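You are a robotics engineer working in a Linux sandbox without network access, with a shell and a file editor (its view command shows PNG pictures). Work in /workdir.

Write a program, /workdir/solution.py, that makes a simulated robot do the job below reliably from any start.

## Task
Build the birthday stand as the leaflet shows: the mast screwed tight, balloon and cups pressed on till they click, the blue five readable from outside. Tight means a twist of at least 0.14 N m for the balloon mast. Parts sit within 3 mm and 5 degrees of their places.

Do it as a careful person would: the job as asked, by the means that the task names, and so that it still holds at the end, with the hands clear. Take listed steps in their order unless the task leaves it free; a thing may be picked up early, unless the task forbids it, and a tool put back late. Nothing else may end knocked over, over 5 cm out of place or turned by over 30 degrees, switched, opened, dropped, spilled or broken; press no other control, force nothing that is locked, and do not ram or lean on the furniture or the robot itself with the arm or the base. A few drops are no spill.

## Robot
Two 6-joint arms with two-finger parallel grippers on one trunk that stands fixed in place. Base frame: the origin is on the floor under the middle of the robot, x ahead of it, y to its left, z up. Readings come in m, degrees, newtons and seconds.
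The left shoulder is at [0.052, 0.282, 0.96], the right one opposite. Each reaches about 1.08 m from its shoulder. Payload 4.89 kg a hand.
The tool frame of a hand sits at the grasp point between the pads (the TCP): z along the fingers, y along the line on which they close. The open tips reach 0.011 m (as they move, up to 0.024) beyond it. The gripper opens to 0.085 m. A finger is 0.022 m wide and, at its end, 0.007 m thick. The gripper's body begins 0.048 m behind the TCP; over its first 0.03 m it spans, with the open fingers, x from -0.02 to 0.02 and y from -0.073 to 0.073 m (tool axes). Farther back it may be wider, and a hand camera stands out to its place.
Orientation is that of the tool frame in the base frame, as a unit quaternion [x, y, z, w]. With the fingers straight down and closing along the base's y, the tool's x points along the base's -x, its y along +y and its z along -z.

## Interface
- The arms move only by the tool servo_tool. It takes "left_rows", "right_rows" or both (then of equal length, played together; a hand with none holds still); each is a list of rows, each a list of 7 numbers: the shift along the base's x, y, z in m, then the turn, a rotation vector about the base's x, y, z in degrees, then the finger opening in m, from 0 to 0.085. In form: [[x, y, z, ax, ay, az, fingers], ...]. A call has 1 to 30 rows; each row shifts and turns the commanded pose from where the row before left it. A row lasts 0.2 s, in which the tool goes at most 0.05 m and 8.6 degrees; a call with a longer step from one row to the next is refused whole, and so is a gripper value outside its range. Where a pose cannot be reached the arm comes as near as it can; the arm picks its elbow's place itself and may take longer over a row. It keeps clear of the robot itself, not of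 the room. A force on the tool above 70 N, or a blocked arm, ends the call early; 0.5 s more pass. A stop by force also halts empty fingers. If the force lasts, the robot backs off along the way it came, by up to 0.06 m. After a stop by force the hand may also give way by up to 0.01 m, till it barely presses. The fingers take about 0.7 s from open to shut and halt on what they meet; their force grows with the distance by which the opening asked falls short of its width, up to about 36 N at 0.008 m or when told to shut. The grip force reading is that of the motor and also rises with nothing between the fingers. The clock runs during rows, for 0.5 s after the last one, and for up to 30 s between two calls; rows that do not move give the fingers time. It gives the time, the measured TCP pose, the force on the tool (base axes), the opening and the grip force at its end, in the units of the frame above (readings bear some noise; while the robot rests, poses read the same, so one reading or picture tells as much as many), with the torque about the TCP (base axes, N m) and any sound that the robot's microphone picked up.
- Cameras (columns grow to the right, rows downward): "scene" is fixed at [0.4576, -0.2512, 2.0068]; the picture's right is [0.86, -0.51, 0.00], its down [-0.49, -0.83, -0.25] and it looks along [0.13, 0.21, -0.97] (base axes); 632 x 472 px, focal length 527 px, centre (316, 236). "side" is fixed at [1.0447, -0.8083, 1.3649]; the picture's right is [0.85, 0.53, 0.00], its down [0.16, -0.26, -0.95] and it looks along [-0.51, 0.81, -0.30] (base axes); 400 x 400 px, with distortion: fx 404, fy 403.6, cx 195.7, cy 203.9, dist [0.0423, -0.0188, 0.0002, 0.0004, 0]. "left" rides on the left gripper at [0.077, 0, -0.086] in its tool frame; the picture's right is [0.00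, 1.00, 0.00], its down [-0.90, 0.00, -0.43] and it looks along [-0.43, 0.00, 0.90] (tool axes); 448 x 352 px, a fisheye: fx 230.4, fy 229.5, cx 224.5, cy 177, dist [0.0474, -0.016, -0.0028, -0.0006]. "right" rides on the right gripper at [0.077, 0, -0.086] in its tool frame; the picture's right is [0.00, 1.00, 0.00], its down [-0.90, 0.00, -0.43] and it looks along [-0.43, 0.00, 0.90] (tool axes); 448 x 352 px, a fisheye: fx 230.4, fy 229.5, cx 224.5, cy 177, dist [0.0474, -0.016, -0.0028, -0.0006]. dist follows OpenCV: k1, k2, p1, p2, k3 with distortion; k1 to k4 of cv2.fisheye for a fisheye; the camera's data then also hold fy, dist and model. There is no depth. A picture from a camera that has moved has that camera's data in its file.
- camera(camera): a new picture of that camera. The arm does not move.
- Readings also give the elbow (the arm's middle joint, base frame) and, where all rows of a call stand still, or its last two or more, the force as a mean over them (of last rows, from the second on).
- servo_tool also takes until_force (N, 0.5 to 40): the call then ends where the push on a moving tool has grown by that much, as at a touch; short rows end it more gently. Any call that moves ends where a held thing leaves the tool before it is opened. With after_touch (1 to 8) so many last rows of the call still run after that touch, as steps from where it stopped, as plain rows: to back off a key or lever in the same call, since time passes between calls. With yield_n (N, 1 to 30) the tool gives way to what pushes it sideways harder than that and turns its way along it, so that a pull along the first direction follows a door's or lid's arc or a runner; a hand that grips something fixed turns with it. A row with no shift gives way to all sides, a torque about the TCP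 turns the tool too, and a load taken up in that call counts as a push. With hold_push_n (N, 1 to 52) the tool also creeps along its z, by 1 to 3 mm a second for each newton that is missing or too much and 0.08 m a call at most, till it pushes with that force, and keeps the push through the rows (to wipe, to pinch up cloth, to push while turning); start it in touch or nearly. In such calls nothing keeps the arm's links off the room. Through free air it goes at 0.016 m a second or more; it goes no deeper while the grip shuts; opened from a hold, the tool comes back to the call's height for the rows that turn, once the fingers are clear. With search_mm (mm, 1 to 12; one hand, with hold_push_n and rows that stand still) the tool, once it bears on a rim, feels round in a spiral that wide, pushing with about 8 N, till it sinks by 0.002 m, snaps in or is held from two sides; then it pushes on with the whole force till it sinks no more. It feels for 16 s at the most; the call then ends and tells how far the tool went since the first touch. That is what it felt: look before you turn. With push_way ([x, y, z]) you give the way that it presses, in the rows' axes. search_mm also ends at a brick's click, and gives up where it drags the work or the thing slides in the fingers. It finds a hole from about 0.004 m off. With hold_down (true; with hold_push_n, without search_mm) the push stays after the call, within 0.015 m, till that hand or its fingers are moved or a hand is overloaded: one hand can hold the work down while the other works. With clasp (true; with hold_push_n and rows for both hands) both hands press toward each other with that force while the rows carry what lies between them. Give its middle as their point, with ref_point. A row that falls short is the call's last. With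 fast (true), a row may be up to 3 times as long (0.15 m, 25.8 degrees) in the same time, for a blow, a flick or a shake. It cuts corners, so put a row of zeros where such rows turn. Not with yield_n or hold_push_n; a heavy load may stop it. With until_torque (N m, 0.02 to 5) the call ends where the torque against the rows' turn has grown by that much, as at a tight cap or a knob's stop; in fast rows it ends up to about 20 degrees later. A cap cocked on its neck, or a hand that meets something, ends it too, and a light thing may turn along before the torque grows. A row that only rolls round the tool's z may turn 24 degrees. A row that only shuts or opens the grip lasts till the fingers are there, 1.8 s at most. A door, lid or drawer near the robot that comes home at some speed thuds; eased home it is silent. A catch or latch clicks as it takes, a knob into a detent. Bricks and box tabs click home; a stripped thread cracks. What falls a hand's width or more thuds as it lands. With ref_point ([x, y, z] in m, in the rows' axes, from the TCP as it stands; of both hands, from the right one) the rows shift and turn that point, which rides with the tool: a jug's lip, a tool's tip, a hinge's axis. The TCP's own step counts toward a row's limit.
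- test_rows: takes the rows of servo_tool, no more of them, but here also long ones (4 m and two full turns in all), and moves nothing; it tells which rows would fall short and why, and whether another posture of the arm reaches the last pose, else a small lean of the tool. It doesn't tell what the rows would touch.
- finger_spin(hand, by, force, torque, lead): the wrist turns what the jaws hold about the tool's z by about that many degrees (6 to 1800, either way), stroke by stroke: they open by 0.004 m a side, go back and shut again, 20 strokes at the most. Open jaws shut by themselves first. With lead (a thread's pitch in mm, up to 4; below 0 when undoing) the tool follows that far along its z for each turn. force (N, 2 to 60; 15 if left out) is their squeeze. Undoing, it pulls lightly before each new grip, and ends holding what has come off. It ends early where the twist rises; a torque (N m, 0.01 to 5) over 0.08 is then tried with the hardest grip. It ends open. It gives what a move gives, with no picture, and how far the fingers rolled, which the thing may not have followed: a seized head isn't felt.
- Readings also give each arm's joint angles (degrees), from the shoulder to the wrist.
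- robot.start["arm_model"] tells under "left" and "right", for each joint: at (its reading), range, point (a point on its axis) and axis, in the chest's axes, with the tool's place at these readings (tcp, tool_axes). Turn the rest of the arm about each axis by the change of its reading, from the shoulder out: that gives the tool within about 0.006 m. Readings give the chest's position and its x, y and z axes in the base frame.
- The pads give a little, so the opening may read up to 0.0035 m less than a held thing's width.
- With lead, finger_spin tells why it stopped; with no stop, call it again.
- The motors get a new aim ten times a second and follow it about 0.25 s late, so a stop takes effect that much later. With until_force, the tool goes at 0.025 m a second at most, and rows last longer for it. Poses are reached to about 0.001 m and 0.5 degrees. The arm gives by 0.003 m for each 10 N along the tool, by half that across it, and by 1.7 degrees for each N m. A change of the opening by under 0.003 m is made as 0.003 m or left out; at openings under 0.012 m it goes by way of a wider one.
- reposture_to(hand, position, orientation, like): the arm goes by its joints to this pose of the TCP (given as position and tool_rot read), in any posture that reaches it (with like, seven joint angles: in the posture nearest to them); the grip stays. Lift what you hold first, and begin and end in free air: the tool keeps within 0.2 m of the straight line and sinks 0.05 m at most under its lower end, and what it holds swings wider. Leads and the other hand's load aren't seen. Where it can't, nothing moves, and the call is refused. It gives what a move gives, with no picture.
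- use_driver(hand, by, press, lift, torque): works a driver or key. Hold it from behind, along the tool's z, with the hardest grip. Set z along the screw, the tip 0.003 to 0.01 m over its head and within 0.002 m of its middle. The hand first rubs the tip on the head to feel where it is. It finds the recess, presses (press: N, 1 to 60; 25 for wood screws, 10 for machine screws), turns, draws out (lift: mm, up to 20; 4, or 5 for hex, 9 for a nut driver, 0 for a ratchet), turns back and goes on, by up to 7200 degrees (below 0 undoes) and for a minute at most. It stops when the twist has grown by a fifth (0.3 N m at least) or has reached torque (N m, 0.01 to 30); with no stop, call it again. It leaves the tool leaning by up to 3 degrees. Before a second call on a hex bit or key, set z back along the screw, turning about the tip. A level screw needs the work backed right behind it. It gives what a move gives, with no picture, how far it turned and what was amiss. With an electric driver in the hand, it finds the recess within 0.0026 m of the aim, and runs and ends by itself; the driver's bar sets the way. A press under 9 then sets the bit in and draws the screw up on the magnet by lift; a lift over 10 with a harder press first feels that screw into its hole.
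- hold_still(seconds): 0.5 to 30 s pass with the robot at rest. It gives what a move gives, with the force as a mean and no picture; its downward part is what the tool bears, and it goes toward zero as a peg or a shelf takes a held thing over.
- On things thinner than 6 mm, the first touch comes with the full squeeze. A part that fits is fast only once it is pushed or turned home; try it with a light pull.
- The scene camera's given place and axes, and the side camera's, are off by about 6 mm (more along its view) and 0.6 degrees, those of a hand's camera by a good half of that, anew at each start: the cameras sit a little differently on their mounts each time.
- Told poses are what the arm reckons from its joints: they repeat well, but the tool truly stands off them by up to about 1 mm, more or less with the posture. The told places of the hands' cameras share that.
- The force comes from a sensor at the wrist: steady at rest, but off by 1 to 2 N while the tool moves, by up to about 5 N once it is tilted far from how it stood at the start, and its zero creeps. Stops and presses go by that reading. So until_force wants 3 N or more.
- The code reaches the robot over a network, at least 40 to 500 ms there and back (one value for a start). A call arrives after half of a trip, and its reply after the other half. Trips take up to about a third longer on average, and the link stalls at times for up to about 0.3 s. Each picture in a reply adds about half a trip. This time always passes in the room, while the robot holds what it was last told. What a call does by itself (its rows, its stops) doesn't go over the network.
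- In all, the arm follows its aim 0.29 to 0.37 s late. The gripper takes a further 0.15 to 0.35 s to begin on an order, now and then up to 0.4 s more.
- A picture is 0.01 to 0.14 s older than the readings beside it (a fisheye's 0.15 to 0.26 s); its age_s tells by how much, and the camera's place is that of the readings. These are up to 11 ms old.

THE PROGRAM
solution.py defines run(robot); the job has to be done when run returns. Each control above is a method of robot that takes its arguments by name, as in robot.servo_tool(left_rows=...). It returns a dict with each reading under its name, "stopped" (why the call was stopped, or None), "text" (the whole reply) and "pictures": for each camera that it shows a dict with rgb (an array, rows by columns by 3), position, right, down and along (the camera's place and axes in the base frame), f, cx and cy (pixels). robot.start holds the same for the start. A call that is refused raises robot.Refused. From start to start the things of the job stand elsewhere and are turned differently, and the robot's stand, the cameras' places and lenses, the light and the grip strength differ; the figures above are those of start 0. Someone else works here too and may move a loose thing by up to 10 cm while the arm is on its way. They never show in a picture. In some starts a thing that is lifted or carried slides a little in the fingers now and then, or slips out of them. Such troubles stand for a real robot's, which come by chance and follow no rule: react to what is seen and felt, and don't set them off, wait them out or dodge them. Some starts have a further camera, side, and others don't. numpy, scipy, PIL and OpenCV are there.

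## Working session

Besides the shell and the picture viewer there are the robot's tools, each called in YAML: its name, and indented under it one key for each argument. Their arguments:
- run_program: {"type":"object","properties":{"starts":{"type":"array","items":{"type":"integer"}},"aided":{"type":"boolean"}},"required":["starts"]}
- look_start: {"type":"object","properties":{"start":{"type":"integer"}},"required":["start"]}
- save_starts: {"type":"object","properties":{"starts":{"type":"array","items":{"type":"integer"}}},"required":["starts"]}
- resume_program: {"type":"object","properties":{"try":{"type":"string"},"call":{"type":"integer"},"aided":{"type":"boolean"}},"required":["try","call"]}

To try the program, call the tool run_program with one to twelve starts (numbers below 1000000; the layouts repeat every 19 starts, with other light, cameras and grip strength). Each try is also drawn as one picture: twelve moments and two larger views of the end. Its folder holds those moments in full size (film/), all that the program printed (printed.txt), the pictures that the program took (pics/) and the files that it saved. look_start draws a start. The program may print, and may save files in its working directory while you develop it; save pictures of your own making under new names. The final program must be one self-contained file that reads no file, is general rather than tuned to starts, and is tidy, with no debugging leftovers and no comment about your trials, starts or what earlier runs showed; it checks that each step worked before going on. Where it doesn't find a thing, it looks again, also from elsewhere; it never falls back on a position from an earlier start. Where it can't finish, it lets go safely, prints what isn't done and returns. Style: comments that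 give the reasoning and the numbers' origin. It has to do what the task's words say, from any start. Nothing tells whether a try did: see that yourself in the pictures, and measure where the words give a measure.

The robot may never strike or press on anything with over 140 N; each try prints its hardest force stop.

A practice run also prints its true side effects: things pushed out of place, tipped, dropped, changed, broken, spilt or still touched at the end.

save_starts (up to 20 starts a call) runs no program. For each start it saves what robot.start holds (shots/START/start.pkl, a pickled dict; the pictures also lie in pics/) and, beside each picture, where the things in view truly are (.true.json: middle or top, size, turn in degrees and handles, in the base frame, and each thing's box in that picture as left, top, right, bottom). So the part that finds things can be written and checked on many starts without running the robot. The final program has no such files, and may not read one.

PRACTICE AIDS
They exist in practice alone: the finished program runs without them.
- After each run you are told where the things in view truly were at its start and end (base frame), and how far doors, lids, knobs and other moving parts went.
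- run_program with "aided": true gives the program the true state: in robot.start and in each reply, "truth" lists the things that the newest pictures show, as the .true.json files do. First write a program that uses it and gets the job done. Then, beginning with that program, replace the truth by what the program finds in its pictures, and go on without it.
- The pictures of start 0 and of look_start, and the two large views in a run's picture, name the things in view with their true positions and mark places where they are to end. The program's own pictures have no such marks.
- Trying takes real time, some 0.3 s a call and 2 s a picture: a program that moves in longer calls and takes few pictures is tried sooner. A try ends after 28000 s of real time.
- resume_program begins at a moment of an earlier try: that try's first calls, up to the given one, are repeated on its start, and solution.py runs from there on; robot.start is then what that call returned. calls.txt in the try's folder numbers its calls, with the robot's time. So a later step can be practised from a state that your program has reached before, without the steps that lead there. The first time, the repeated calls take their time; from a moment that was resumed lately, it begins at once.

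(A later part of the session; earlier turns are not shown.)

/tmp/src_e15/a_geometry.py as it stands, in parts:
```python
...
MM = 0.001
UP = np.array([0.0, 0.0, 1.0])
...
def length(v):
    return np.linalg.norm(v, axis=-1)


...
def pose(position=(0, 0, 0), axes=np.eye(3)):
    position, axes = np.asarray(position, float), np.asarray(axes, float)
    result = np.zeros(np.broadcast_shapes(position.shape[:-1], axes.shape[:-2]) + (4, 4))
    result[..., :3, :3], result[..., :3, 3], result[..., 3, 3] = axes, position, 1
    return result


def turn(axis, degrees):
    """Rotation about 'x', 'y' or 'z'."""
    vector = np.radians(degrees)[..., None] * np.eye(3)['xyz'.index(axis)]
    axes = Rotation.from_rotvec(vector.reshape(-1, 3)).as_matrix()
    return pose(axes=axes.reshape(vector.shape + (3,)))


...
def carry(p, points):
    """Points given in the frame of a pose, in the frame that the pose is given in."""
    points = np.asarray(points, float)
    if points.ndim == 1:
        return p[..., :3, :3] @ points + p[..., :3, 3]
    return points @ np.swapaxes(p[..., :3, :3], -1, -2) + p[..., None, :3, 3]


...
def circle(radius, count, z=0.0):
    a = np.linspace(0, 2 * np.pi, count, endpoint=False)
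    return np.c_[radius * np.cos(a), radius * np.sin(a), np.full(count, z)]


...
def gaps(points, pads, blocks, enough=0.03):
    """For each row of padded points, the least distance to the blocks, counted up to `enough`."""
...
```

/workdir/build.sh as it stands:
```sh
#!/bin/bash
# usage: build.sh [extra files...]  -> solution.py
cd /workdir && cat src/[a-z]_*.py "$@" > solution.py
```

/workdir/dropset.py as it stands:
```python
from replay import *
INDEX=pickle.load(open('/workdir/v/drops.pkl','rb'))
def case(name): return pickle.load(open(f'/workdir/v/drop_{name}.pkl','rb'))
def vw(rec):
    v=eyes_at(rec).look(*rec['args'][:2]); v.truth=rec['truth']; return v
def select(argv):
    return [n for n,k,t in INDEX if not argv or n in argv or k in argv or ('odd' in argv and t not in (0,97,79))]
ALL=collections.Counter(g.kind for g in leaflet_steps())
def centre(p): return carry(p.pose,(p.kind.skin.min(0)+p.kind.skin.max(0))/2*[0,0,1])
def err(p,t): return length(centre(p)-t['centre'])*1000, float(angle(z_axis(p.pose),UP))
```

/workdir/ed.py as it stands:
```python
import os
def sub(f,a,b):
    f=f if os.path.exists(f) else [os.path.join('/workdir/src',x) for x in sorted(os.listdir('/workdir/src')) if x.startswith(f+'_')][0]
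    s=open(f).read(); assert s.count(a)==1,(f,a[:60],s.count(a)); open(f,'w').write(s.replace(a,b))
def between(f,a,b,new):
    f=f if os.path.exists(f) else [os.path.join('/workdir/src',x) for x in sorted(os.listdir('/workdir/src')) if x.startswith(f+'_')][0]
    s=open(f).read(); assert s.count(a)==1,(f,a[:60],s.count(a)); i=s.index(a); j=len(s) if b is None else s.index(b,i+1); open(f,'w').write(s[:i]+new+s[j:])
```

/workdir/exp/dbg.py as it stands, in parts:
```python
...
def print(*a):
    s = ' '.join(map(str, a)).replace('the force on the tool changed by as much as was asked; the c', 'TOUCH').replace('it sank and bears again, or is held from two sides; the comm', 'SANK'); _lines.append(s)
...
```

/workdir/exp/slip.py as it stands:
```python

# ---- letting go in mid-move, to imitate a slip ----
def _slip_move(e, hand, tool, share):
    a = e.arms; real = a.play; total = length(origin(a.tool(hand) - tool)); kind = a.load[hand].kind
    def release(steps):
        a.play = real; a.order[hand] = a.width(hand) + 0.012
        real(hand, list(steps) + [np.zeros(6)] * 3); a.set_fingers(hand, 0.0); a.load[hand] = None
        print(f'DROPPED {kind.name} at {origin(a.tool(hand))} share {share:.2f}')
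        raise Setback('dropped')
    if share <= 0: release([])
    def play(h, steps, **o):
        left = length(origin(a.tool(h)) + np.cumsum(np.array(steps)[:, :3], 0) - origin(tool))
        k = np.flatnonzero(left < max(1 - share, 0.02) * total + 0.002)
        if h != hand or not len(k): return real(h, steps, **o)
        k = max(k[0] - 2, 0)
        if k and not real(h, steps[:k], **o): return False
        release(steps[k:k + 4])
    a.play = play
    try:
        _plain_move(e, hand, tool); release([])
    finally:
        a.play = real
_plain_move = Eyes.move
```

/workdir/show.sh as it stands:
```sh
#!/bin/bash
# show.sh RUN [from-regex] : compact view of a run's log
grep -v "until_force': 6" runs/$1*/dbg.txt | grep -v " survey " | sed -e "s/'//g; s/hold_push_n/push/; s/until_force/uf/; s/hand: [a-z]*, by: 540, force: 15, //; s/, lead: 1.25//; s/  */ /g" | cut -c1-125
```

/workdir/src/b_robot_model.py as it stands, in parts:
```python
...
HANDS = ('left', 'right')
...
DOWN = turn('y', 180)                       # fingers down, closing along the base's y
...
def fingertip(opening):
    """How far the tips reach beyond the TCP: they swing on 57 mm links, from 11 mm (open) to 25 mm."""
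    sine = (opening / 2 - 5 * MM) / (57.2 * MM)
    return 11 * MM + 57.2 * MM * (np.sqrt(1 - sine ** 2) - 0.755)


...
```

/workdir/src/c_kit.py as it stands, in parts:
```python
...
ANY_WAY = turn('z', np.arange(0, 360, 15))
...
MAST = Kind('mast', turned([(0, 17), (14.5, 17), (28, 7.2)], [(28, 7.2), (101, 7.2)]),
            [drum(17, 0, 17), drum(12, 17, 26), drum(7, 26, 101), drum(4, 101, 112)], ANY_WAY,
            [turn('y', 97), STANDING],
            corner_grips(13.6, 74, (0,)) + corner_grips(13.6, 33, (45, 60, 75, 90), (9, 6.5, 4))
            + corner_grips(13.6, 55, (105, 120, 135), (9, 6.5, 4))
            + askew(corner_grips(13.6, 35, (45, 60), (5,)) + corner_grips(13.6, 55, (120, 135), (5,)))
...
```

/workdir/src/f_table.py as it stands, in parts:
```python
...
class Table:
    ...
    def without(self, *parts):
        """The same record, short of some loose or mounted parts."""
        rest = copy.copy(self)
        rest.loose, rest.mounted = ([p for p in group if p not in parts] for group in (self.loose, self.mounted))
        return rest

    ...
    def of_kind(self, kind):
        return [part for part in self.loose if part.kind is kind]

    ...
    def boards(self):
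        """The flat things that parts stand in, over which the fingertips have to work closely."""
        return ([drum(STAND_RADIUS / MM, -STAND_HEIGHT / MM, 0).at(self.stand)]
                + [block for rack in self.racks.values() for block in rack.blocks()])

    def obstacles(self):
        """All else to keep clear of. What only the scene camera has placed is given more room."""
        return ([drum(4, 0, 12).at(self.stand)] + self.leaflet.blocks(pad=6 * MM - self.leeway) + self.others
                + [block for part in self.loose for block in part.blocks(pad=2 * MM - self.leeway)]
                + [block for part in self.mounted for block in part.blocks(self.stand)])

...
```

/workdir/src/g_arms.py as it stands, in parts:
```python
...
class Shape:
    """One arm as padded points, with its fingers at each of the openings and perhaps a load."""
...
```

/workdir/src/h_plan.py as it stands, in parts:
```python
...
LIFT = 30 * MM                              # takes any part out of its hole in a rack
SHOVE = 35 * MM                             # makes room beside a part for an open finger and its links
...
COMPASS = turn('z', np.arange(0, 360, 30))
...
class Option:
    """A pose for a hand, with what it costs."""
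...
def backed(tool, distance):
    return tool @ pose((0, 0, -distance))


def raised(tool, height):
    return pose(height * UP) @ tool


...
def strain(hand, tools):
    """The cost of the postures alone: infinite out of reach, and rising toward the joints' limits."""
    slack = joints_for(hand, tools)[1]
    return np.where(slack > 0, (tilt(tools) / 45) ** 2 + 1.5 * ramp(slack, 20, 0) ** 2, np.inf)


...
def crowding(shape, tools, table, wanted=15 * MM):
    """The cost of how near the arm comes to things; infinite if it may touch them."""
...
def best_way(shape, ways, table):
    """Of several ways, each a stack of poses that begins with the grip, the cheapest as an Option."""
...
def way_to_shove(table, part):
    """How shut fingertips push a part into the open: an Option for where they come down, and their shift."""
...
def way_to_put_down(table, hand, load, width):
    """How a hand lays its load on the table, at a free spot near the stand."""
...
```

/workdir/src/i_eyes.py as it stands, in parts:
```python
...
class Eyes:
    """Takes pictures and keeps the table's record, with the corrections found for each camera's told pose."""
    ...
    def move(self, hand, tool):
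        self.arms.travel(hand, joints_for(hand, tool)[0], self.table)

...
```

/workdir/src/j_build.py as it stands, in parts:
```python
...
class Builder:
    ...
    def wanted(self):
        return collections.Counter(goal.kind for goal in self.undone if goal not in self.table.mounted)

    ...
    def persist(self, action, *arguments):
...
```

```bash
cd /workdir && cat > /tmp/e21.py <<'EOF'
import sys; sys.path[:0]=['/workdir']
from ed import *
between('h',"def way_to_shove(","def way_to_put_down(",'''def way_to_shove(table, part):
    """How shut fingertips push a part into the open: an Option for where they come down, and their shift."""
    rest, skin, shape = table.without(part), carry(part.pose, part.kind.skin), np.concatenate(part.shape())
    solids, runs, moves = rest.boards() + rest.obstacles(), np.linspace(0, SHOVE, 7), []
    for ahead in circle(1, 24):
        room = gaps(shape + runs[:, None, None] * ahead + 3 * MM * UP, 0, solids, 0.06)
        free = np.cumprod(room > min(room[0], 0) - 2 * MM).sum() - 1
        if runs[free] > 10 * MM:
            inland = min(table.inland(part.middle + runs[free] * ahead), 0.04)
            moves.append((100 * (runs[free] + room[free] + inland), runs[free], ahead))
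    attitudes = (ANY_WAY[:, None, None] @ turn('y', [10, 20, 30, 40])[:, None] @ COMPASS).reshape(-1, 4, 4) @ DOWN
    best, best_shift = Option(np.inf, HANDS[0]), None
    for (gain, run, ahead), aside in itertools.product(sorted(moves, key=lambda move: -move[0]), (0, -12 * MM, 12 * MM)):
        offsets = (skin - part.middle - aside * np.cross(UP, ahead)) * [1, 1, 0]
        behind = -(offsets @ ahead)[length(np.cross(offsets, ahead)) < 12 * MM].min(initial=0)
        tips = part.middle + aside * np.cross(UP, ahead) - (behind + 13 * MM) * ahead
        tips[2], gain = skin[:, 2].min() + 8 * MM, gain - 100 * abs(aside)
        tools, shift = backed(pose(tips) @ attitudes, fingertip(0)), (run + 8 * MM) * ahead
        if -gain < best.cost and gaps(tips[None], 7 * MM, solids) > 0:
            for fingers in (Shape(hand, [0]) for hand in HANDS):
                able = tools[strain(fingers.hand, pose(shift) @ tools) < np.inf]
                way = best_way(fingers, np.stack([able, raised(able, LIFT)], 1), table)
                if way.cost - gain < best.cost and crowding(fingers, pose(shift) @ way.tool, rest) < np.inf:
                    best, best_shift = Option(way.cost - gain, way.hand, way.tool), shift
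    return best, best_shift


''')
EOF
python3 /tmp/e21.py; python3 /tmp/t31.py 30.328 30.445 31.282 34.353 35.348 35.471 37.422
```

```text
30.328 heart t73 z41 y_up -0.05: inf leeway inf shove inf [28s]
30.445 candle t90 z24 y_up 0.00: inf leeway inf shove -7.1 [22s]
31.282 star t90 z6 y_up 1.00: inf leeway inf shove -8.8 [10s]
34.353 heart t90 z6 y_up 1.00: inf leeway inf shove -4.0 [22s]
35.348 five t90 z32 y_up 1.00: inf leeway inf shove -5.7 [75s]
35.471 candle t86 z27 y_up 0.93: inf leeway 10.2 shove -7.1 [64s]
37.422 candle t90 z7 y_up -0.00: inf leeway inf shove -3.5 [17s]
7 [inf inf inf inf inf 10. inf]
```

```bash
cd /workdir && cat > exp/drop2.py <<'EOF'

# ---- deliberate drops, for testing the recovery ----
_seen = collections.Counter()
_DROP = dict(mast=[1], balloon=[1], cup=[1, 5], star=[1], heart=[1], five=[1], candle=[1, 5])
def _move(e, hand, tool):
    load = e.arms.load[hand]
    if load and not getattr(e.arms, '_done', False):
        e.arms._done = True
        _seen[load.kind.name] += 1
        if _seen[load.kind.name] in _DROP[load.kind.name]:
            rng = np.random.default_rng(int(abs(e.table.stand[0, 3]) * 1e6) + sum(_seen.values()))
            return _slip_move(e, hand, tool, rng.uniform(0.0, 1.1))
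    return _plain_move(e, hand, tool)
Eyes.move = _move
_tk = Builder.take
def _take(b, goal):
    r = _tk(b, goal); b.arms._done = False; return r
Builder.take = _take
ATTEMPTS = 9
def _build(b):
    b.persist(b.get_bearings)
    for goal in list(b.undone):
        try:
            b.persist(b.mount, goal); b.undone.remove(goal)
        except Setback:
            print('SKIPPED', goal.kind.name)
            if goal.kind is MAST: return
            for h in HANDS:
                if b.arms.load[h]: b.persist(b.put_down, h)
Builder.build = _build
_sw = Eyes.sweep
def _sweep(e, kind, wanted):
    e._n = getattr(e, '_n', collections.Counter())
    if len(e.table.of_kind(kind)) < wanted[kind]:
        e._n[kind] += 1
        if e._n[kind] > 4: return
    _sw(e, kind, wanted)
Eyes.sweep = _sweep
EOF
./build.sh && timeout 200 python3 -u fake.py 1 2>&1 | tail -5; ./build.sh exp/dbg.py exp/slip.py exp/drop2.py
```

```text
The birthday stand is built.
```

run_program:
  starts: [70,71,72,73,74,75]
  aided: true

```text
start 70: the program ran to its end; ended at 2874 s after 1327 calls; force stops 0; side effects: none; picture: runs/031_start70/film.png
truly, at the start (base frame, m): birthday stand middle [0.635, -0.03, 0.989], turned -45.0 degrees; birthday candle middle [0.43, 0.073, 1.021], turned -43.0 degrees; birthday candle middle [0.468, 0.114, 1.021], turned -43.0 degrees; birthday candle middle [0.506, 0.155, 1.021], turned -43.0 degrees; birthday candle middle [0.544, 0.196, 1.021], turned -43.0 degrees; birthday candle middle [0.582, 0.238, 1.021], turned -43.0 degrees; wooden five middle [0.563, -0.198, 1.004], turned -124.0 degrees; wooden heart middle [0.758, -0.245, 1.003], turned -8.0 degrees; wooden star middle [0.765, -0.196, 1.004], turned -8.0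 degrees; candle cup middle [0.392, 0.145, 0.985], turned -154.0 degrees; candle cup middle [0.51, 0.255, 0.985], turned -117.0 degrees; candle cup middle [0.799, -0.086, 0.985], turned 19.0 degrees; candle cup middle [0.361, 0.047, 0.985], turned -142.0 degrees; candle cup middle [0.452, -0.059, 0.985], turned -122.0 degrees; balloon mast middle [0.884, -0.078, 0.982], turned -103.0 degrees; wooden balloon middle [0.778, 0.08, 0.989], turned 18.0 degrees
truly, at the end (base frame, m): birthday stand middle [0.635, -0.03, 0.989], turned -45.0 degrees; birthday candle middle [0.936, -0.167, 0.977], turned 160.0 degrees; birthday candle middle [0.544, -0.045, 1.044], turned -82.0 degrees; birthday candle middle [0.7, 0.035, 1.044], turned -159.0 degrees; birthday candle middle [0.717, -0.071, 1.044], turned -122.0 degrees; birthday candle middle [0.593, 0.052, 1.044], turned 18.0 degrees; wooden five middle [0.57, -0.095, 1.015], turned -44.0 degrees; wooden heart middle [0.649, 0.061, 1.009], turned 171.0 degrees; wooden star middle [0.725, -0.016, 1.01], turned 99.0 degrees; candle cup middle [0.699, 0.035, 0.997], turned -165.0 degrees; candle cup middle [0.544, -0.045, 0.998], turned -92.0 degrees; candle cup middle [0.593, 0.052, 0.998], turned -173.0 degrees; candle cup middle [0.62, -0.121, 0.998], turned -77.0 degrees; candle cup middle [0.717, -0.072, 0.997], turned 166.0 degrees; balloon mast middle [0.635, -0.03, 1.052], turned 165.0 degrees; wooden balloon middle [0.635, -0.03, 1.123], turned -30.0 degrees
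21 retries; Not done: candle. ; real 1860

start 71: the program ran to its end; ended at 2534 s after 1013 calls; force stops 0; side effects: bd five is still touched; picture: runs/031_start71/film.png
truly, at the start (base frame, m): birthday stand middle [0.686, 0.035, 0.989], turned 139.0 degrees; birthday candle middle [0.391, 0.056, 1.021], turned -45.0 degrees; birthday candle middle [0.431, 0.095, 1.021], turned -45.0 degrees; birthday candle middle [0.47, 0.135, 1.021], turned -45.0 degrees; birthday candle middle [0.51, 0.175, 1.021], turned -45.0 degrees; birthday candle middle [0.549, 0.214, 1.021], turned -45.0 degrees; wooden five middle [0.752, -0.267, 1.004], turned 156.0 degrees; wooden heart middle [0.7, -0.211, 1.003], turned -41.0 degrees; wooden star middle [0.733, -0.173, 1.004], turned -41.0 degrees; candle cup middle [0.384, 0.142, 0.985], turned 149.0 degrees; candle cup middle [0.535, -0.091, 0.985], turned -143.0 degrees; candle cup middle [0.529, 0.273, 0.985], turned -81.0 degrees; candle cup middle [0.635, -0.152, 0.985], turned -55.0 degrees; candle cup middle [0.44, -0.068, 0.985], turned -47.0 degrees; balloon mast middle [0.842, -0.114, 0.982], turned 9.0 degrees; wooden balloon middle [0.97, -0.079, 0.989], turned -69.0 degrees
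truly, at the end (base frame, m): birthday stand middle [0.686, 0.036, 0.989], turned 139.0 degrees; birthday candle middle [0.391, 0.056, 1.021], turned -45.0 degrees; birthday candle middle [0.431, 0.095, 1.021], turned -45.0 degrees; birthday candle middle [0.47, 0.135, 1.021], turned -45.0 degrees; birthday candle middle [0.51, 0.175, 1.021], turned -45.0 degrees; birthday candle middle [0.549, 0.214, 1.021], turned -45.0 degrees; wooden five middle [0.746, 0.106, 1.062], turned 139.0 degrees; wooden heart middle [0.679, -0.056, 1.009], turned -5.0 degrees; wooden star middle [0.596, 0.015, 1.01], turned 103.0 degrees; candle cup middle [0.776, 0.057, 0.998], turned 113.0 degrees; candle cup middle [0.76, 0.151, 0.984], turned -136.0 degrees; candle cup middle [0.626, -0.034, 0.998], turned 117.0 degrees; candle cup middle [0.601, 0.071, 0.997], turned -41.0 degrees; candle cup middle [0.734, -0.043, 0.997], turned -57.0 degrees; balloon mast middle [0.686, 0.036, 1.052], turned 3.0 degrees; wooden balloon middle [0.686, 0.036, 1.123], turned 118.0 degrees
47 retries; Not done: cup, five, candle, candle, candle, candle, candle. ; real 2155

start 72: the program ran to its end; ended at 2585 s after 1259 calls; force stops 0; side effects: none; picture: runs/031_start72/film.png
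truly, at the start (base frame, m): birthday stand middle [0.601, -0.051, 0.989], turned -46.0 degrees; birthday candle middle [0.341, 0.014, 1.021], turned -46.0 degrees; birthday candle middle [0.381, 0.053, 1.021], turned -46.0 degrees; birthday candle middle [0.422, 0.092, 1.021], turned -46.0 degrees; birthday candle middle [0.462, 0.131, 1.021], turned -46.0 degrees; birthday candle middle [0.502, 0.17, 1.021], turned -46.0 degrees; wooden five middle [0.679, -0.182, 1.004], turned -139.0 degrees; wooden heart middle [0.692, -0.249, 1.003], turned -45.0 degrees; wooden star middle [0.727, -0.214, 1.004], turned -45.0 degrees; candle cup middle [0.487, -0.174, 0.985], turned -36.0 degrees; candle cup middle [0.397, 0.155, 0.985], turned -59.0 degrees; candle cup middle [0.334, 0.096, 0.985], turned 107.0 degrees; candle cup middle [0.717, 0.045, 0.985], turned 58.0 degrees; candle cup middle [0.618, 0.164, 0.985], turned 86.0 degrees; balloon mast middle [0.797, -0.038, 0.982], turned 19.0 degrees; wooden balloon middle [0.856, -0.294, 0.989], turned -141.0 degrees
truly, at the end (base frame, m): birthday stand middle [0.602, -0.052, 0.989], turned -45.0 degrees; birthday candle middle [0.56, 0.031, 1.044], turned -140.0 degrees; birthday candle middle [0.667, 0.013, 1.044], turned 37.0 degrees; birthday candle middle [0.582, -0.07, 1.002], turned 31.0 degrees; birthday candle middle [0.683, -0.094, 1.044], turned 67.0 degrees; birthday candle middle [0.587, -0.143, 1.044], turned 29.0 degrees; wooden five middle [0.536, -0.116, 1.015], turned -45.0 degrees; wooden heart middle [0.617, 0.039, 1.009], turned -9.0 degrees; wooden star middle [0.693, -0.039, 1.01], turned -82.0 degrees; candle cup middle [0.561, 0.03, 0.997], turned 35.0 degrees; candle cup middle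 [0.587, -0.143, 0.997], turned -86.0 degrees; candle cup middle [0.667, 0.013, 0.998], turned 84.0 degrees; candle cup middle [0.683, -0.094, 0.998], turned -15.0 degrees; candle cup middle [0.511, -0.066, 0.998], turned -82.0 degrees; balloon mast middle [0.602, -0.052, 1.052], turned -155.0 degrees; wooden balloon middle [0.602, -0.052, 1.123], turned -80.0 degrees
21 retries; Not done: candle. ; real 2172

start 73: the program ran to its end; ended at 3059 s after 1363 calls; force stops 0; side effects: none; picture: runs/031_start73/film.png
truly, at the start (base frame, m): birthday stand middle [0.635, -0.026, 0.989], turned -44.0 degrees; birthday candle middle [0.391, 0.056, 1.021], turned -45.0 degrees; birthday candle middle [0.431, 0.095, 1.021], turned -45.0 degrees; birthday candle middle [0.47, 0.135, 1.021], turned -45.0 degrees; birthday candle middle [0.51, 0.175, 1.021], turned -45.0 degrees; birthday candle middle [0.549, 0.214, 1.021], turned -45.0 degrees; wooden five middle [0.872, 0.016, 1.004], turned -61.0 degrees; wooden heart middle [0.73, -0.255, 1.003], turned -40.0 degrees; wooden star middle [0.762, -0.216, 1.004], turned -40.0 degrees; candle cup middle [0.467, -0.089, 0.985], turned -35.0 degrees; candle cup middle [0.762, 0.08, 0.985], turned 118.0 degrees; candle cup middle [0.595, 0.346, 0.985], turned -59.0 degrees; candle cup middle [0.351, 0.04, 0.987], turned 165.0 degrees; candle cup middle [0.651, 0.196, 0.985], turned 48.0 degrees; balloon mast middle [0.884, -0.099, 0.982], turned 22.0 degrees; wooden balloon middle [0.821, -0.175, 0.989], turned 51.0 degrees
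truly, at the end (base frame, m): birthday stand middle [0.634, -0.026, 0.989], turned -44.0 degrees; birthday candle middle [0.698, 0.04, 1.044], turned 32.0 degrees; birthday candle middle [0.591, 0.056, 1.044], turned -180.0 degrees; birthday candle middle [0.604, -0.035, 1.002], turned 38.0 degrees; birthday candle middle [0.717, -0.067, 1.044], turned -130.0 degrees; birthday candle middle [0.544, -0.042, 1.044], turned -102.0 degrees; wooden five middle [0.569, -0.092, 1.015], turned -44.0 degrees; wooden heart middle [0.648, 0.065, 1.009], turned -8.0 degrees; wooden star middle [0.725, -0.01, 1.01], turned 100.0 degrees; candle cup middle [0.621, -0.117, 0.998], turned -130.0 degrees; candle cup middle [0.717, -0.067, 0.998], turned -90.0 degrees; candle cup middle [0.544, -0.041, 0.997], turned -34.0 degrees; candle cup middle [0.592, 0.056, 0.997], turned 111.0 degrees; candle cup middle [0.699, 0.04, 0.997], turned 48.0 degrees; balloon mast middle [0.634, -0.026, 1.052], turned -125.0 degrees; wooden balloon middle [0.634, -0.026, 1.123], turned -28.0 degrees
22 retries; Not done: candle. ; real 2262

start 74: the program ran to its end; ended at 2933 s after 1357 calls; force stops 0; side effects: none; picture: runs/031_start74/film.png
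truly, at the start (base frame, m): birthday stand middle [0.635, -0.03, 0.989], turned -45.0 degrees; birthday candle middle [0.391, 0.056, 1.021], turned -45.0 degrees; birthday candle middle [0.431, 0.095, 1.021], turned -45.0 degrees; birthday candle middle [0.47, 0.135, 1.021], turned -45.0 degrees; birthday candle middle [0.51, 0.175, 1.021], turned -45.0 degrees; birthday candle middle [0.549, 0.214, 1.021], turned -45.0 degrees; wooden five middle [0.694, -0.179, 1.004], turned 10.0 degrees; wooden heart middle [0.739, -0.247, 1.003], turned -47.0 degrees; wooden star middle [0.775, -0.213, 1.004], turned -47.0 degrees; candle cup middle [0.51, -0.117, 0.985], turned -121.0 degrees; candle cup middle [0.452, -0.063, 0.985], turned -29.0 degrees; candle cup middle [0.329, 0.093, 0.985], turned 103.0 degrees; candle cup middle [0.463, 0.219, 0.985], turned -167.0 degrees; candle cup middle [0.719, 0.137, 0.985], turned 103.0 degrees; balloon mast middle [0.872, -0.084, 0.982], turned 23.0 degrees; wooden balloon middle [0.889, -0.181, 0.989], turned 133.0 degrees
truly, at the end (base frame, m): birthday stand middle [0.635, -0.029, 0.989], turned -45.0 degrees; birthday candle middle [0.475, 0.002, 0.988], turned 95.0 degrees; birthday candle middle [0.717, -0.072, 1.044], turned -121.0 degrees; birthday candle middle [0.593, 0.053, 1.044], turned -75.0 degrees; birthday candle middle [0.544, -0.044, 1.044], turned 34.0 degrees; birthday candle middle [0.7, 0.035, 1.044], turned 44.0 degrees; wooden five middle [0.569, -0.094, 1.015], turned -46.0 degrees; wooden heart middle [0.752, -0.111, 0.976], turned 52.0 degrees; wooden star middle [0.726, -0.018, 1.019], turned -81.0 degrees; candle cup middle [0.717, -0.071, 0.997], turned 123.0 degrees; candle cup middle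 [0.621, -0.12, 0.998], turned -84.0 degrees; candle cup middle [0.7, 0.036, 0.997], turned 107.0 degrees; candle cup middle [0.593, 0.053, 0.998], turned -126.0 degrees; candle cup middle [0.544, -0.044, 0.997], turned -54.0 degrees; balloon mast middle [0.635, -0.029, 1.052], turned -77.0 degrees; wooden balloon middle [0.635, -0.029, 1.123], turned 99.0 degrees
33 retries; Not done: heart, candle. ; real 1932

start 75: the program ran to its end; ended at 2403 s after 1148 calls; force stops 0; side effects: none; picture: runs/031_start75/film.png
truly, at the start (base frame, m): birthday stand middle [0.581, -0.159, 0.989], turned 46.0 degrees; birthday candle middle [0.377, -0.039, 1.021], turned -44.0 degrees; birthday candle middle [0.416, 0.002, 1.021], turned -44.0 degrees; birthday candle middle [0.455, 0.042, 1.021], turned -44.0 degrees; birthday candle middle [0.494, 0.082, 1.021], turned -44.0 degrees; birthday candle middle [0.533, 0.122, 1.021], turned -44.0 degrees; wooden five middle [0.743, -0.466, 1.004], turned 76.0 degrees; wooden heart middle [0.694, -0.321, 1.003], turned -30.0 degrees; wooden star middle [0.719, -0.277, 1.004], turned -30.0 degrees; candle cup middle [0.337, -0.103, 0.985], turned -65.0 degrees; candle cup middle [0.399, 0.059, 0.985], turned 16.0 degrees; candle cup middle [0.624, 0.031, 0.985], turned 59.0 degrees; candle cup middle [0.451, 0.114, 0.985], turned -137.0 degrees; candle cup middle [0.696, -0.026, 0.985], turned 177.0 degrees; balloon mast middle [0.864, -0.181, 0.982], turned -164.0 degrees; wooden balloon middle [0.842, -0.278, 0.989], turned -169.0 degrees
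truly, at the end (base frame, m): birthday stand middle [0.584, -0.157, 0.989], turned 45.0 degrees; birthday candle middle [0.675, -0.172, 1.044], turned -75.0 degrees; birthday candle middle [0.625, -0.075, 1.044], turned 40.0 degrees; birthday candle middle [0.599, -0.247, 1.044], turned -175.0 degrees; birthday candle middle [0.501, -0.199, 1.044], turned -65.0 degrees; birthday candle middle [0.519, -0.093, 1.044], turned 115.0 degrees; wooden five middle [0.649, -0.222, 1.015], turned 45.0 degrees; wooden heart middle [0.493, -0.143, 1.009], turned -99.0 degrees; wooden star middle [0.57, -0.067, 1.01], turned 9.0 degrees; candle cup middle [0.598, -0.248, 0.998], turned 0.0 degrees; candle cup middle [0.675, -0.172, 0.997], turned -173.0 degrees; candle cup middle [0.519, -0.092, 0.998], turned -120.0 degrees; candle cup middle [0.502, -0.199, 0.997], turned 161.0 degrees; candle cup middle [0.626, -0.075, 0.997], turned -148.0 degrees; balloon mast middle [0.584, -0.157, 1.052], turned 25.0 degrees; wooden balloon middle [0.584, -0.157, 1.123], turned -47.0 degrees
15 retries; The birthday stand is built. ; real 2117
```

```bash
cd /workdir && ls && ls runs | tail -20 && cat show2.sh && wc -l src/*.py
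```

```text
build.sh
data.py
dropset.py
dv.py
ed.py
exp
fake.py
last.sh
lib.py
mont.py
pics
replay.py
runs
shots
show.sh
show2.sh
solution.py
src
start0
v
026_start35
026_start36
026_start37
027_start60
027_start61
027_start62
027_start63
027_start64
027_start65
027_start66
027_start67
028_start67
029_start60
030_start35
031_start70
031_start71
031_start72
031_start73
031_start74
031_start75
#!/bin/bash
./show.sh $1 | grep -E "Trying|DROPPED|SKIPPED|MOUNTED|locate|confirm|PRESSED" | sed -e 's/Trying again/T/; s/ yaw.*//' | cut -c1-90
   178 src/a_geometry.py
    91 src/b_robot_model.py
   235 src/c_kit.py
   151 src/d_view.py
   290 src/e_find.py
   197 src/f_table.py
   217 src/g_arms.py
   284 src/h_plan.py
   267 src/i_eyes.py
   398 src/j_build.py
  2308 total
```

```bash
cd /workdir && cat src/j_build.py
```

```text
# ---------------------------------------------------------------------------------------------
# Building
# ---------------------------------------------------------------------------------------------

TABLE_GUESS = 0.96                          # the arms' own mounting height, until the table is measured
TOUCH = 4                                   # N; the force reading wanders by 1 to 2 N while the tool moves
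SEATING = 8                                 # N; slides a peg down a hole's chamfer without dragging the stand
# N: first in the grip, then if need be under the fingertips. Cups click at 14 to 27 N, the balloon at about 7.
PRESSES = {CUP: (30, 40), BALLOON: (13, 25)}
STIFFNESS = 2500                            # N/m, of arm and servo together when pressing down
PROUD = 2.2 * MM                            # a part felt to be no further than this off its height is home
TIP_GIVE = 1.2 * MM                         # shut fingertips that rest on a thing seem this much shorter
THREAD_LENGTH = 6 * MM                      # how far over its place the mast may rest on the start of its thread
THREAD_PITCH = 1.25                         # mm, the usual one for an 8 mm stud
# N m for each turn and a half; the mast is home after three. All are over the 0.14 asked for, and under
# the 0.17 to 0.2 at which the pads slip round the mast and walk the stand across the table.
TWISTS = (0.17, 0.17, 0.17, 0.16, 0.16)
DOWNWARD = [0, 0, -1]
EMPTY = 4 * MM                              # shut fingers that read less hold nothing
SQUEEZE = 3 * MM                            # room waived in a tight spot, about the error of a close view
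ATTEMPTS = 20                               # for any one step
ATTEMPTS_PER_HOLD = 3                       # after these the part is put down and taken anew


class Builder:
    def __init__(self, robot):
        self.arms, self.table = Arms(robot), Table(TABLE_GUESS)
        self.eyes = Eyes(self.arms, self.table)
        self.undone = leaflet_steps()
        self.hand = None                    # the one that last set a part in its seat
        self.felt_home = False              # whether that part then clicked, went all the way in or came tight
        self.tries_with_hold = 0
        self.squeezing = False              # whether the last attempt in a tight spot was to squeeze in

    def wanted(self):
        return collections.Counter(goal.kind for goal in self.undone if goal not in self.table.mounted)

    def holder(self):
        return next((hand for hand in HANDS if self.arms.load[hand]), None)

    def persist(self, action, *arguments):
        self.table.shunned = []
        for _ in range(ATTEMPTS):
            try:
                return action(*arguments)
            except Setback as setback:
                print(f'Trying again: {setback}.')
                self.table.shunned += [self.arms.tool(hand) for hand in HANDS]
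                self.table.leeway = 0.0
                self.check_loads()
        raise Setback('too many attempts have failed')

    def check_loads(self):
        """Forgets a load that is no longer between the fingers."""
        for hand in HANDS:
            if self.arms.load[hand]:
                self.arms.rest(hand)
                if self.arms.width(hand) < EMPTY:
                    self.arms.load[hand] = None

    def get_bearings(self):
        self.eyes.survey(self.wanted())
        self.eyes.calibrate()

    # Taking a part

    def choose(self, goal):
        """The loose part that is best brought to a place next, and the way to take it."""
        table, kind = self.table, goal.kind
        self.eyes.survey(self.wanted(), kind)
        self.eyes.sweep(kind, self.wanted())
        if not table.of_kind(kind):
            table.phantoms.clear()          # one of them may have been the part after all
            raise Setback(f'no {kind.name} is to be seen')
        # A part that has landed on the stand is in the way of the others, so it goes first.
        parts = [part for part in table.of_kind(kind) if table.on_stand(part.middle)] or table.of_kind(kind)
        plans = [(part, plan_taking(table, part, goal)) for part in parts]
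        return min(plans, key=lambda plan: min(plan[1].cost, 99) + 4 * (1 - plan[0].score))

    def plan(self, part, goal, hand):
        """The way to take a part, with the hand that is near it if that can be done."""
        def first_feasible():
            way = plan_taking(self.table, part, goal, [hand])
            return way if way.cost < np.inf else plan_taking(self.table, part, goal, [OTHER[hand]])

        way = first_feasible()
        if way.cost == np.inf:              # in a tight spot, squeezing in and pushing it out are tried by turns
            self.table.leeway, self.squeezing = SQUEEZE, not self.squeezing
            way = first_feasible()
            if way.cost == np.inf or not self.squeezing:
                self.shove(part)
                raise Setback(f'the {part.kind.name} had to be pushed into the open')
        return way

    def approach(self, goal):
        """Measures a part from the side and from where the hand sets out to grip it; gives it and the way."""
        arms, eyes, table = self.arms, self.eyes, self.table
        part, way = self.choose(goal)
        hand, line = (way.hand, way.tool[:3, 1]) if way.cost < np.inf else (HANDS[int(part.middle[1] < 0)], None)
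        views = [eyes.look_across(hand, part.middle, line, part)]
        part = eyes.confirm(views[0], part, self.wanted())
        if part.upset or plan_taking(table, part, goal).cost == np.inf:     # one view may mistake how it lies
            views.append(eyes.look_across(hand, part.middle, np.cross(UP, views[0].sight(part.middle)), part))
            part = eyes.locate(views, part)
        for _ in range(3):
            planned = self.plan(part, goal, hand)
            hand, line = planned.hand, planned.tool[:3, 1]
            # Between the pads the fingers centre the part, so what matters most is seen along their line.
            if all(abs(dot(unit(view.sight(part.middle) * [1, 1, 0]), unit(line * [1, 1, 0]))) < 0.7 for view in views):
                views.append(eyes.look_across(hand, part.middle, line, part))
            eyes.park([OTHER[hand]])
            arms.set_fingers(hand, planned.opening)
            eyes.move(hand, backed(planned.tool, BACK_OFF))
            views.append(eyes.look(hand, part.middle))
            part = eyes.locate(views, part)
            way = way_to_take(table, part, hand, planned.grip, planned.tool)
            if way.cost < np.inf and swing(way.tool, planned.tool) < 25 and length(origin(way.tool - planned.tool)) < 0.02:
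                return part, way
        raise Setback(f'no clear way to take the {part.kind.name}')

    def take(self, goal):
        arms, table = self.arms, self.table
        part, way = self.approach(goal)
        self.grasp(way, part)
        table.loose.remove(part)
        table.emptied.append(part.middle)
        table.leeway, self.squeezing, self.tries_with_hold = 0.0, False, 0
        if part.sunk:
            self.ease_out(way, part)
        upright = part.pose[2, 2] > 0.9     # then it may stand in a hole, and comes out along its axis
        if not arms.line(way.hand, pose(LIFT * (z_axis(part.pose) if upright else UP)) @ way.tool, 8 * MM):
            raise Setback(f'lifting the {part.kind.name} was stopped: {arms.reading["stopped"]}')
        return way.hand

    def ease_out(self, way, part):
        """Wiggles a gripped part most of the way out of its hole.

        A peg that binds takes the light rack up with it. That shows as about 2 N of weight, against
        up to 1 N of drift in the reading, and the rack drops back when the fingers open.
        """
        arms, hand = self.arms, way.hand
        rise = pose(np.linspace(0, part.sunk - 3 * MM, 25)[:, None] * UP) @ turn('z', np.sin(np.arange(25) * np.pi / 2))
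        for _ in range(3):
            before = arms.bearing(hand)
            arms.play(hand, steps_through(part.pose @ rise @ inverse(part.pose) @ way.tool))
            if before - arms.bearing(hand) < 1.3:
                return
            arms.set_fingers(hand, way.opening)
            arms.line(hand, way.tool, 3 * MM)
            arms.set_fingers(hand, 0.0)

    def shove(self, part):
        """Pushes a part that lies too close to something to where it can be gripped."""
        way, shift = way_to_shove(self.table, part)
        arms, hand = self.arms, self.feasible(way, f'get at the {part.kind.name}').hand
        self.come_over(way)
        if arms.line(hand, way.tool, 4 * MM, until_force=TOUCH):
            arms.shift(hand, shift, 3 * MM, until_force=TOUCH)
        arms.shift(hand, LIFT * UP)

    def come_over(self, way):
        """Brings the shut fingertips over the pose at which they are to press."""
        self.eyes.park([OTHER[way.hand]])
        self.arms.set_fingers(way.hand, 0.0)
        self.eyes.move(way.hand, raised(way.tool, LIFT))
        self.arms.unloaded = self.arms.bearing(way.hand)

    @staticmethod
    def feasible(way, deed):
        if way.cost == np.inf:
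            raise Setback(f'no clear way to {deed}')
        return way

    def grasp(self, way, part):
        """Goes straight in, shuts, and checks by the width that the part is held as planned."""
        arms, hand = self.arms, way.hand
        arms.set_fingers(hand, way.opening)
        arms.line(hand, backed(way.tool, BACK_OFF - 10 * MM))
        arms.line(hand, way.tool, 5 * MM, until_force=TOUCH + 2)
        if length(origin(arms.tool(hand)) - origin(way.tool)) < 3 * MM:
            arms.set_fingers(hand, 0.0)
            held, excess = inverse(arms.tool(hand)) @ way.tool @ inverse(way.grip.tool), arms.width(hand) - way.grip.width
            if part.kind is CUP:            # its ends look much alike, but differ in width
                other_end = sum(CUP_ENDS) - 2 * way.grip.width
                if abs(excess - other_end) < abs(excess):
                    held, excess = held @ CUP_REVERSED, excess - other_end
            if abs(excess) < 3 * MM:
                arms.load[hand] = Part(part.kind, held)
                return
            arms.set_fingers(hand, way.opening)
        arms.line(hand, backed(way.tool, BACK_OFF))
        raise Setback(f'the grip on the {part.kind.name} missed')

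    def let_go(self, hand):
        """Opens a little and draws back along the fingers."""
        self.arms.load[hand] = None
        self.arms.set_fingers(hand, self.arms.width(hand) + RELEASE)
        self.arms.line(hand, backed(self.arms.tool(hand), BACK_OFF), 12 * MM)

    def put_down(self, hand):
        way = way_to_put_down(self.table, hand, self.arms.load[hand], self.arms.width(hand))
        if way.cost < np.inf:
            self.eyes.park([OTHER[hand]])
            self.eyes.move(hand, raised(way.tool, LIFT))
        self.arms.shift(hand, -0.3 * UP, 3 * MM, until_force=TOUCH)
        self.let_go(hand)

    def hand_over(self, giver, goal):
        arms, eyes = self.arms, self.eyes
        meeting = plan_hand_over(self.table, goal, giver, arms.load[giver], arms.width(giver))
        if meeting is None:
            self.put_down(giver)
            raise Setback(f'the {goal.kind.name} has to be taken anew')
        give, take = meeting
        before = give.tool @ arms.load[giver].pose
        eyes.move(giver, give.tool)
        arms.set_fingers(take.hand, take.opening)
        eyes.move(take.hand, backed(take.tool, BACK_OFF))
        eyes.measure_load(giver, [eyes.look(hand, origin(self.table.stand)) for hand in HANDS])
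        part = arms.load[giver].moved(arms.tool(giver))
        take.tool = part.pose @ inverse(before) @ take.tool
        self.grasp(take, part)
        self.let_go(giver)
        return take.hand

    # Setting it home

    def aim(self, hand, goal):
        """Hovers by the seat and measures the part against the stand; gives the tool's pose at home."""
        arms, eyes, table = self.arms, self.eyes, self.table
        way, refound = way_to_place(table, goal, hand, arms.load[hand].pose, arms.width(hand)), False
        for _ in range(4):
            before = self.feasible(way, f'place the {goal.kind.name}').tool
            eyes.park([OTHER[hand]])
            eyes.move(hand, hovering(before, goal.kind))
            trusted = eyes.sight_seat(hand, goal) or refound
            if not trusted:
                eyes.refind_stand(OTHER[hand])
                refound = True
            way = way_to_place(table, goal, hand, arms.load[hand].pose, arms.width(hand), before)
            if trusted and way.cost < np.inf and length(origin(way.tool - before)) < 12 * MM:
                return way.tool
        raise Setback(f'the {goal.kind.name} and its seat do not keep still')

    def push(self, hand, force, **options):
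        """Presses straight down with a force, then takes the push off again; gives the tool's pose under it."""
        arms = self.arms
        arms.rest(hand, 4, hold_push_n=force, push_way=DOWNWARD, **options)
        pressed = arms.tool(hand)
        for _ in range(5):
            excess = arms.force(hand)[2] - arms.unloaded
            if excess < 2.5:
                break
            arms.play(hand, [[0, 0, excess / STIFFNESS, 0, 0, 0]])
        return pressed

    def touch_down(self, hand, tool):
        """Comes straight down to a little below a pose; tells whether it met something on the way."""
        way = origin(tool - self.arms.tool(hand))[2] - 6 * MM
        return not self.arms.shift(hand, way * UP, 2 * MM, until_force=TOUCH)

    def insert(self, hand, goal, home):
        """Lowers the load into its seat, feeling for it if need be; tells whether it went home."""
        arms, kind, depth = self.arms, goal.kind, goal.kind.entry - goal.kind.seat
        # Until it is this far in, a part would topple if let go of or pressed hard. A cup meets the ribs
        # of its hole at 3.7 mm; the others go further under a light push.
        safe = depth - (2.5 if kind is CUP else 4) * MM

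        def short():
            if arms.width(hand) < EMPTY:
                raise Setback(f'the {kind.name} has slipped out')
            return origin(arms.tool(hand) - home)[2]

        arms.line(hand, raised(home, depth + HOVER / 2))
        arms.line(hand, raised(home, depth + 5 * MM), 8 * MM)
        arms.heard.clear()
        arms.unloaded = arms.force(hand)[2]                 # the reading's zero depends on how the tool is turned
        self.touch_down(hand, home)
        touched, before = short(), np.inf
        while (THREAD_LENGTH if kind is MAST else PROUD) < short() < before - MM:       # for as long as it sinks
            before = short()
            self.push(hand, SEATING)
        if kind is CUP and touched - short() > 2 * MM:      # the slide from rim to ribs tells more than the height
            safe += 1.5 * MM
        if short() > safe:
            self.push(hand, SEATING, search_mm=3.5)
            off = origin(home - arms.tool(hand)) * [1, 1, 0]
            if short() > safe:
                arms.shift(hand, HOVER * UP)
                raise Setback(f'the {kind.name} did not find its seat')
            if short() > depth / 2 and length(off) > 1.5 * MM:      # the search has overshot and cocked it
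                arms.shift(hand, off - MM * unit(off), MM, until_force=TOUCH)
        if kind is MAST:
            return self.screw(hand, goal)
        if kind in PRESSES:
            if not arms.clicked():
                self.push(hand, PRESSES[kind][0])
            return arms.clicked()
        if short() > PROUD:
            self.touch_down(hand, home)
        return short() < PROUD

    def screw(self, hand, goal):
        """Spins the mast down; tells whether the twist at the wrist then reached one of those asked for."""
        arms, grip = self.arms, MAST.grips[0]
        self.eyes.park([OTHER[hand]])
        if not arms.load[hand] or tilt(arms.tool(hand)) > 1.5:              # the hand has to be in line with it
            way = way_to_place(self.table.without(goal), goal, hand, inverse(grip.tool), grip.width, arms.tool(hand))
            arms.set_fingers(hand, grip.width + RELEASE)
            arms.line(hand, self.feasible(way, 'turn the mast').tool, 3 * MM, until_force=TOUCH + 2)
        for twist in TWISTS:
            reply = arms.call('finger_spin', hand=hand, by=540, force=40, torque=twist, lead=THREAD_PITCH)
            arms.order[hand] = arms.width(hand)
            if 'torque asked for' in (reply['stopped'] or ''):
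                return True
        return False

    def place(self, goal):
        arms, table = self.arms, self.table
        self.tries_with_hold += 1
        if self.holder() and self.tries_with_hold > ATTEMPTS_PER_HOLD:
            self.put_down(self.holder())
        hand = self.holder() or self.take(goal)
        if way_to_place(table, goal, hand, arms.load[hand].pose, arms.width(hand)).cost == np.inf:
            hand = self.hand_over(hand, goal)
        self.hand, self.felt_home = hand, self.insert(hand, goal, self.aim(hand, goal))
        table.mounted.append(goal)
        self.let_go(hand)

    # Making sure

    def press_on(self, goal, looks_home):
        """Presses on a part with the shut fingertips; gives by how much it then is off its height."""
        arms, kind = self.arms, goal.kind
        ways = [way_to_press(self.table, goal, hand) for hand in (self.hand, OTHER[self.hand])]
        way = ways[int(ways[0].cost == np.inf)]
        if way.cost == np.inf and kind not in (MAST, *PRESSES):     # what only drops into its hole can be left to the eye
            return 0.0 if looks_home else np.inf
        self.feasible(way, f'press on the {kind.name}')
        hand = self.hand = way.hand
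        self.come_over(way)
        off = np.inf
        if self.touch_down(hand, way.tool):
            # At a steady pace, the force does not overshoot when the part suddenly gives.
            arms.shift(hand, -30 * MM * UP, 2 * MM, until_force=PRESSES[kind][1] if kind in PRESSES else SEATING)
            off = abs(origin(arms.tool(hand) - way.tool)[2] + TIP_GIVE)
        arms.line(hand, raised(way.tool, BACK_OFF))
        return off

    def secure(self, goal):
        """Checks a part that has been let go of by eye and, in any doubt, by pressing on it."""
        eyes, table, kind = self.eyes, self.table, goal.kind
        looks_home = eyes.inspect(self.hand, goal)
        if not (looks_home and self.felt_home):
            off = self.press_on(goal, looks_home)
            if kind is MAST and off < THREAD_LENGTH and (off > PROUD or not self.felt_home):
                self.felt_home = self.screw(self.hand, goal)
                self.let_go(self.hand)
                raise Setback('the mast was not yet tight')
            if off > PROUD:
                table.mounted.remove(goal)
                raise Setback(f'the {kind.name} is not home')
        eyes.park([OTHER[self.hand]])
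        if kind is FIVE and eyes.seen_reversed(self.hand, goal):
            table.mounted.remove(goal)
            table.loose.append(Part(kind, table.stand @ goal.pose @ turn('z', 180)))
            raise Setback('the five faces inward')

    def mount(self, goal):
        if goal not in self.table.mounted:
            self.place(goal)
        self.secure(goal)

    def build(self):
        self.persist(self.get_bearings)
        while self.undone:
            self.persist(self.mount, self.undone[0])
            del self.undone[0]

    def stand_clear(self):
        """Sets down whatever is still held and takes both hands away."""
        for hand in HANDS:
            if self.arms.load[hand]:
                self.persist(self.put_down, hand)
        self.persist(self.eyes.park)


def run(robot):
    builder = Builder(robot)
    for stage in (builder.build, builder.stand_clear):
        try:
            stage()
        except Setback as setback:
            print(f'Giving up: {setback}.')
    undone = ', '.join(goal.kind.name for goal in builder.undone)
    print(f'Not done: {undone}.' if undone else 'The birthday stand is built.')
```

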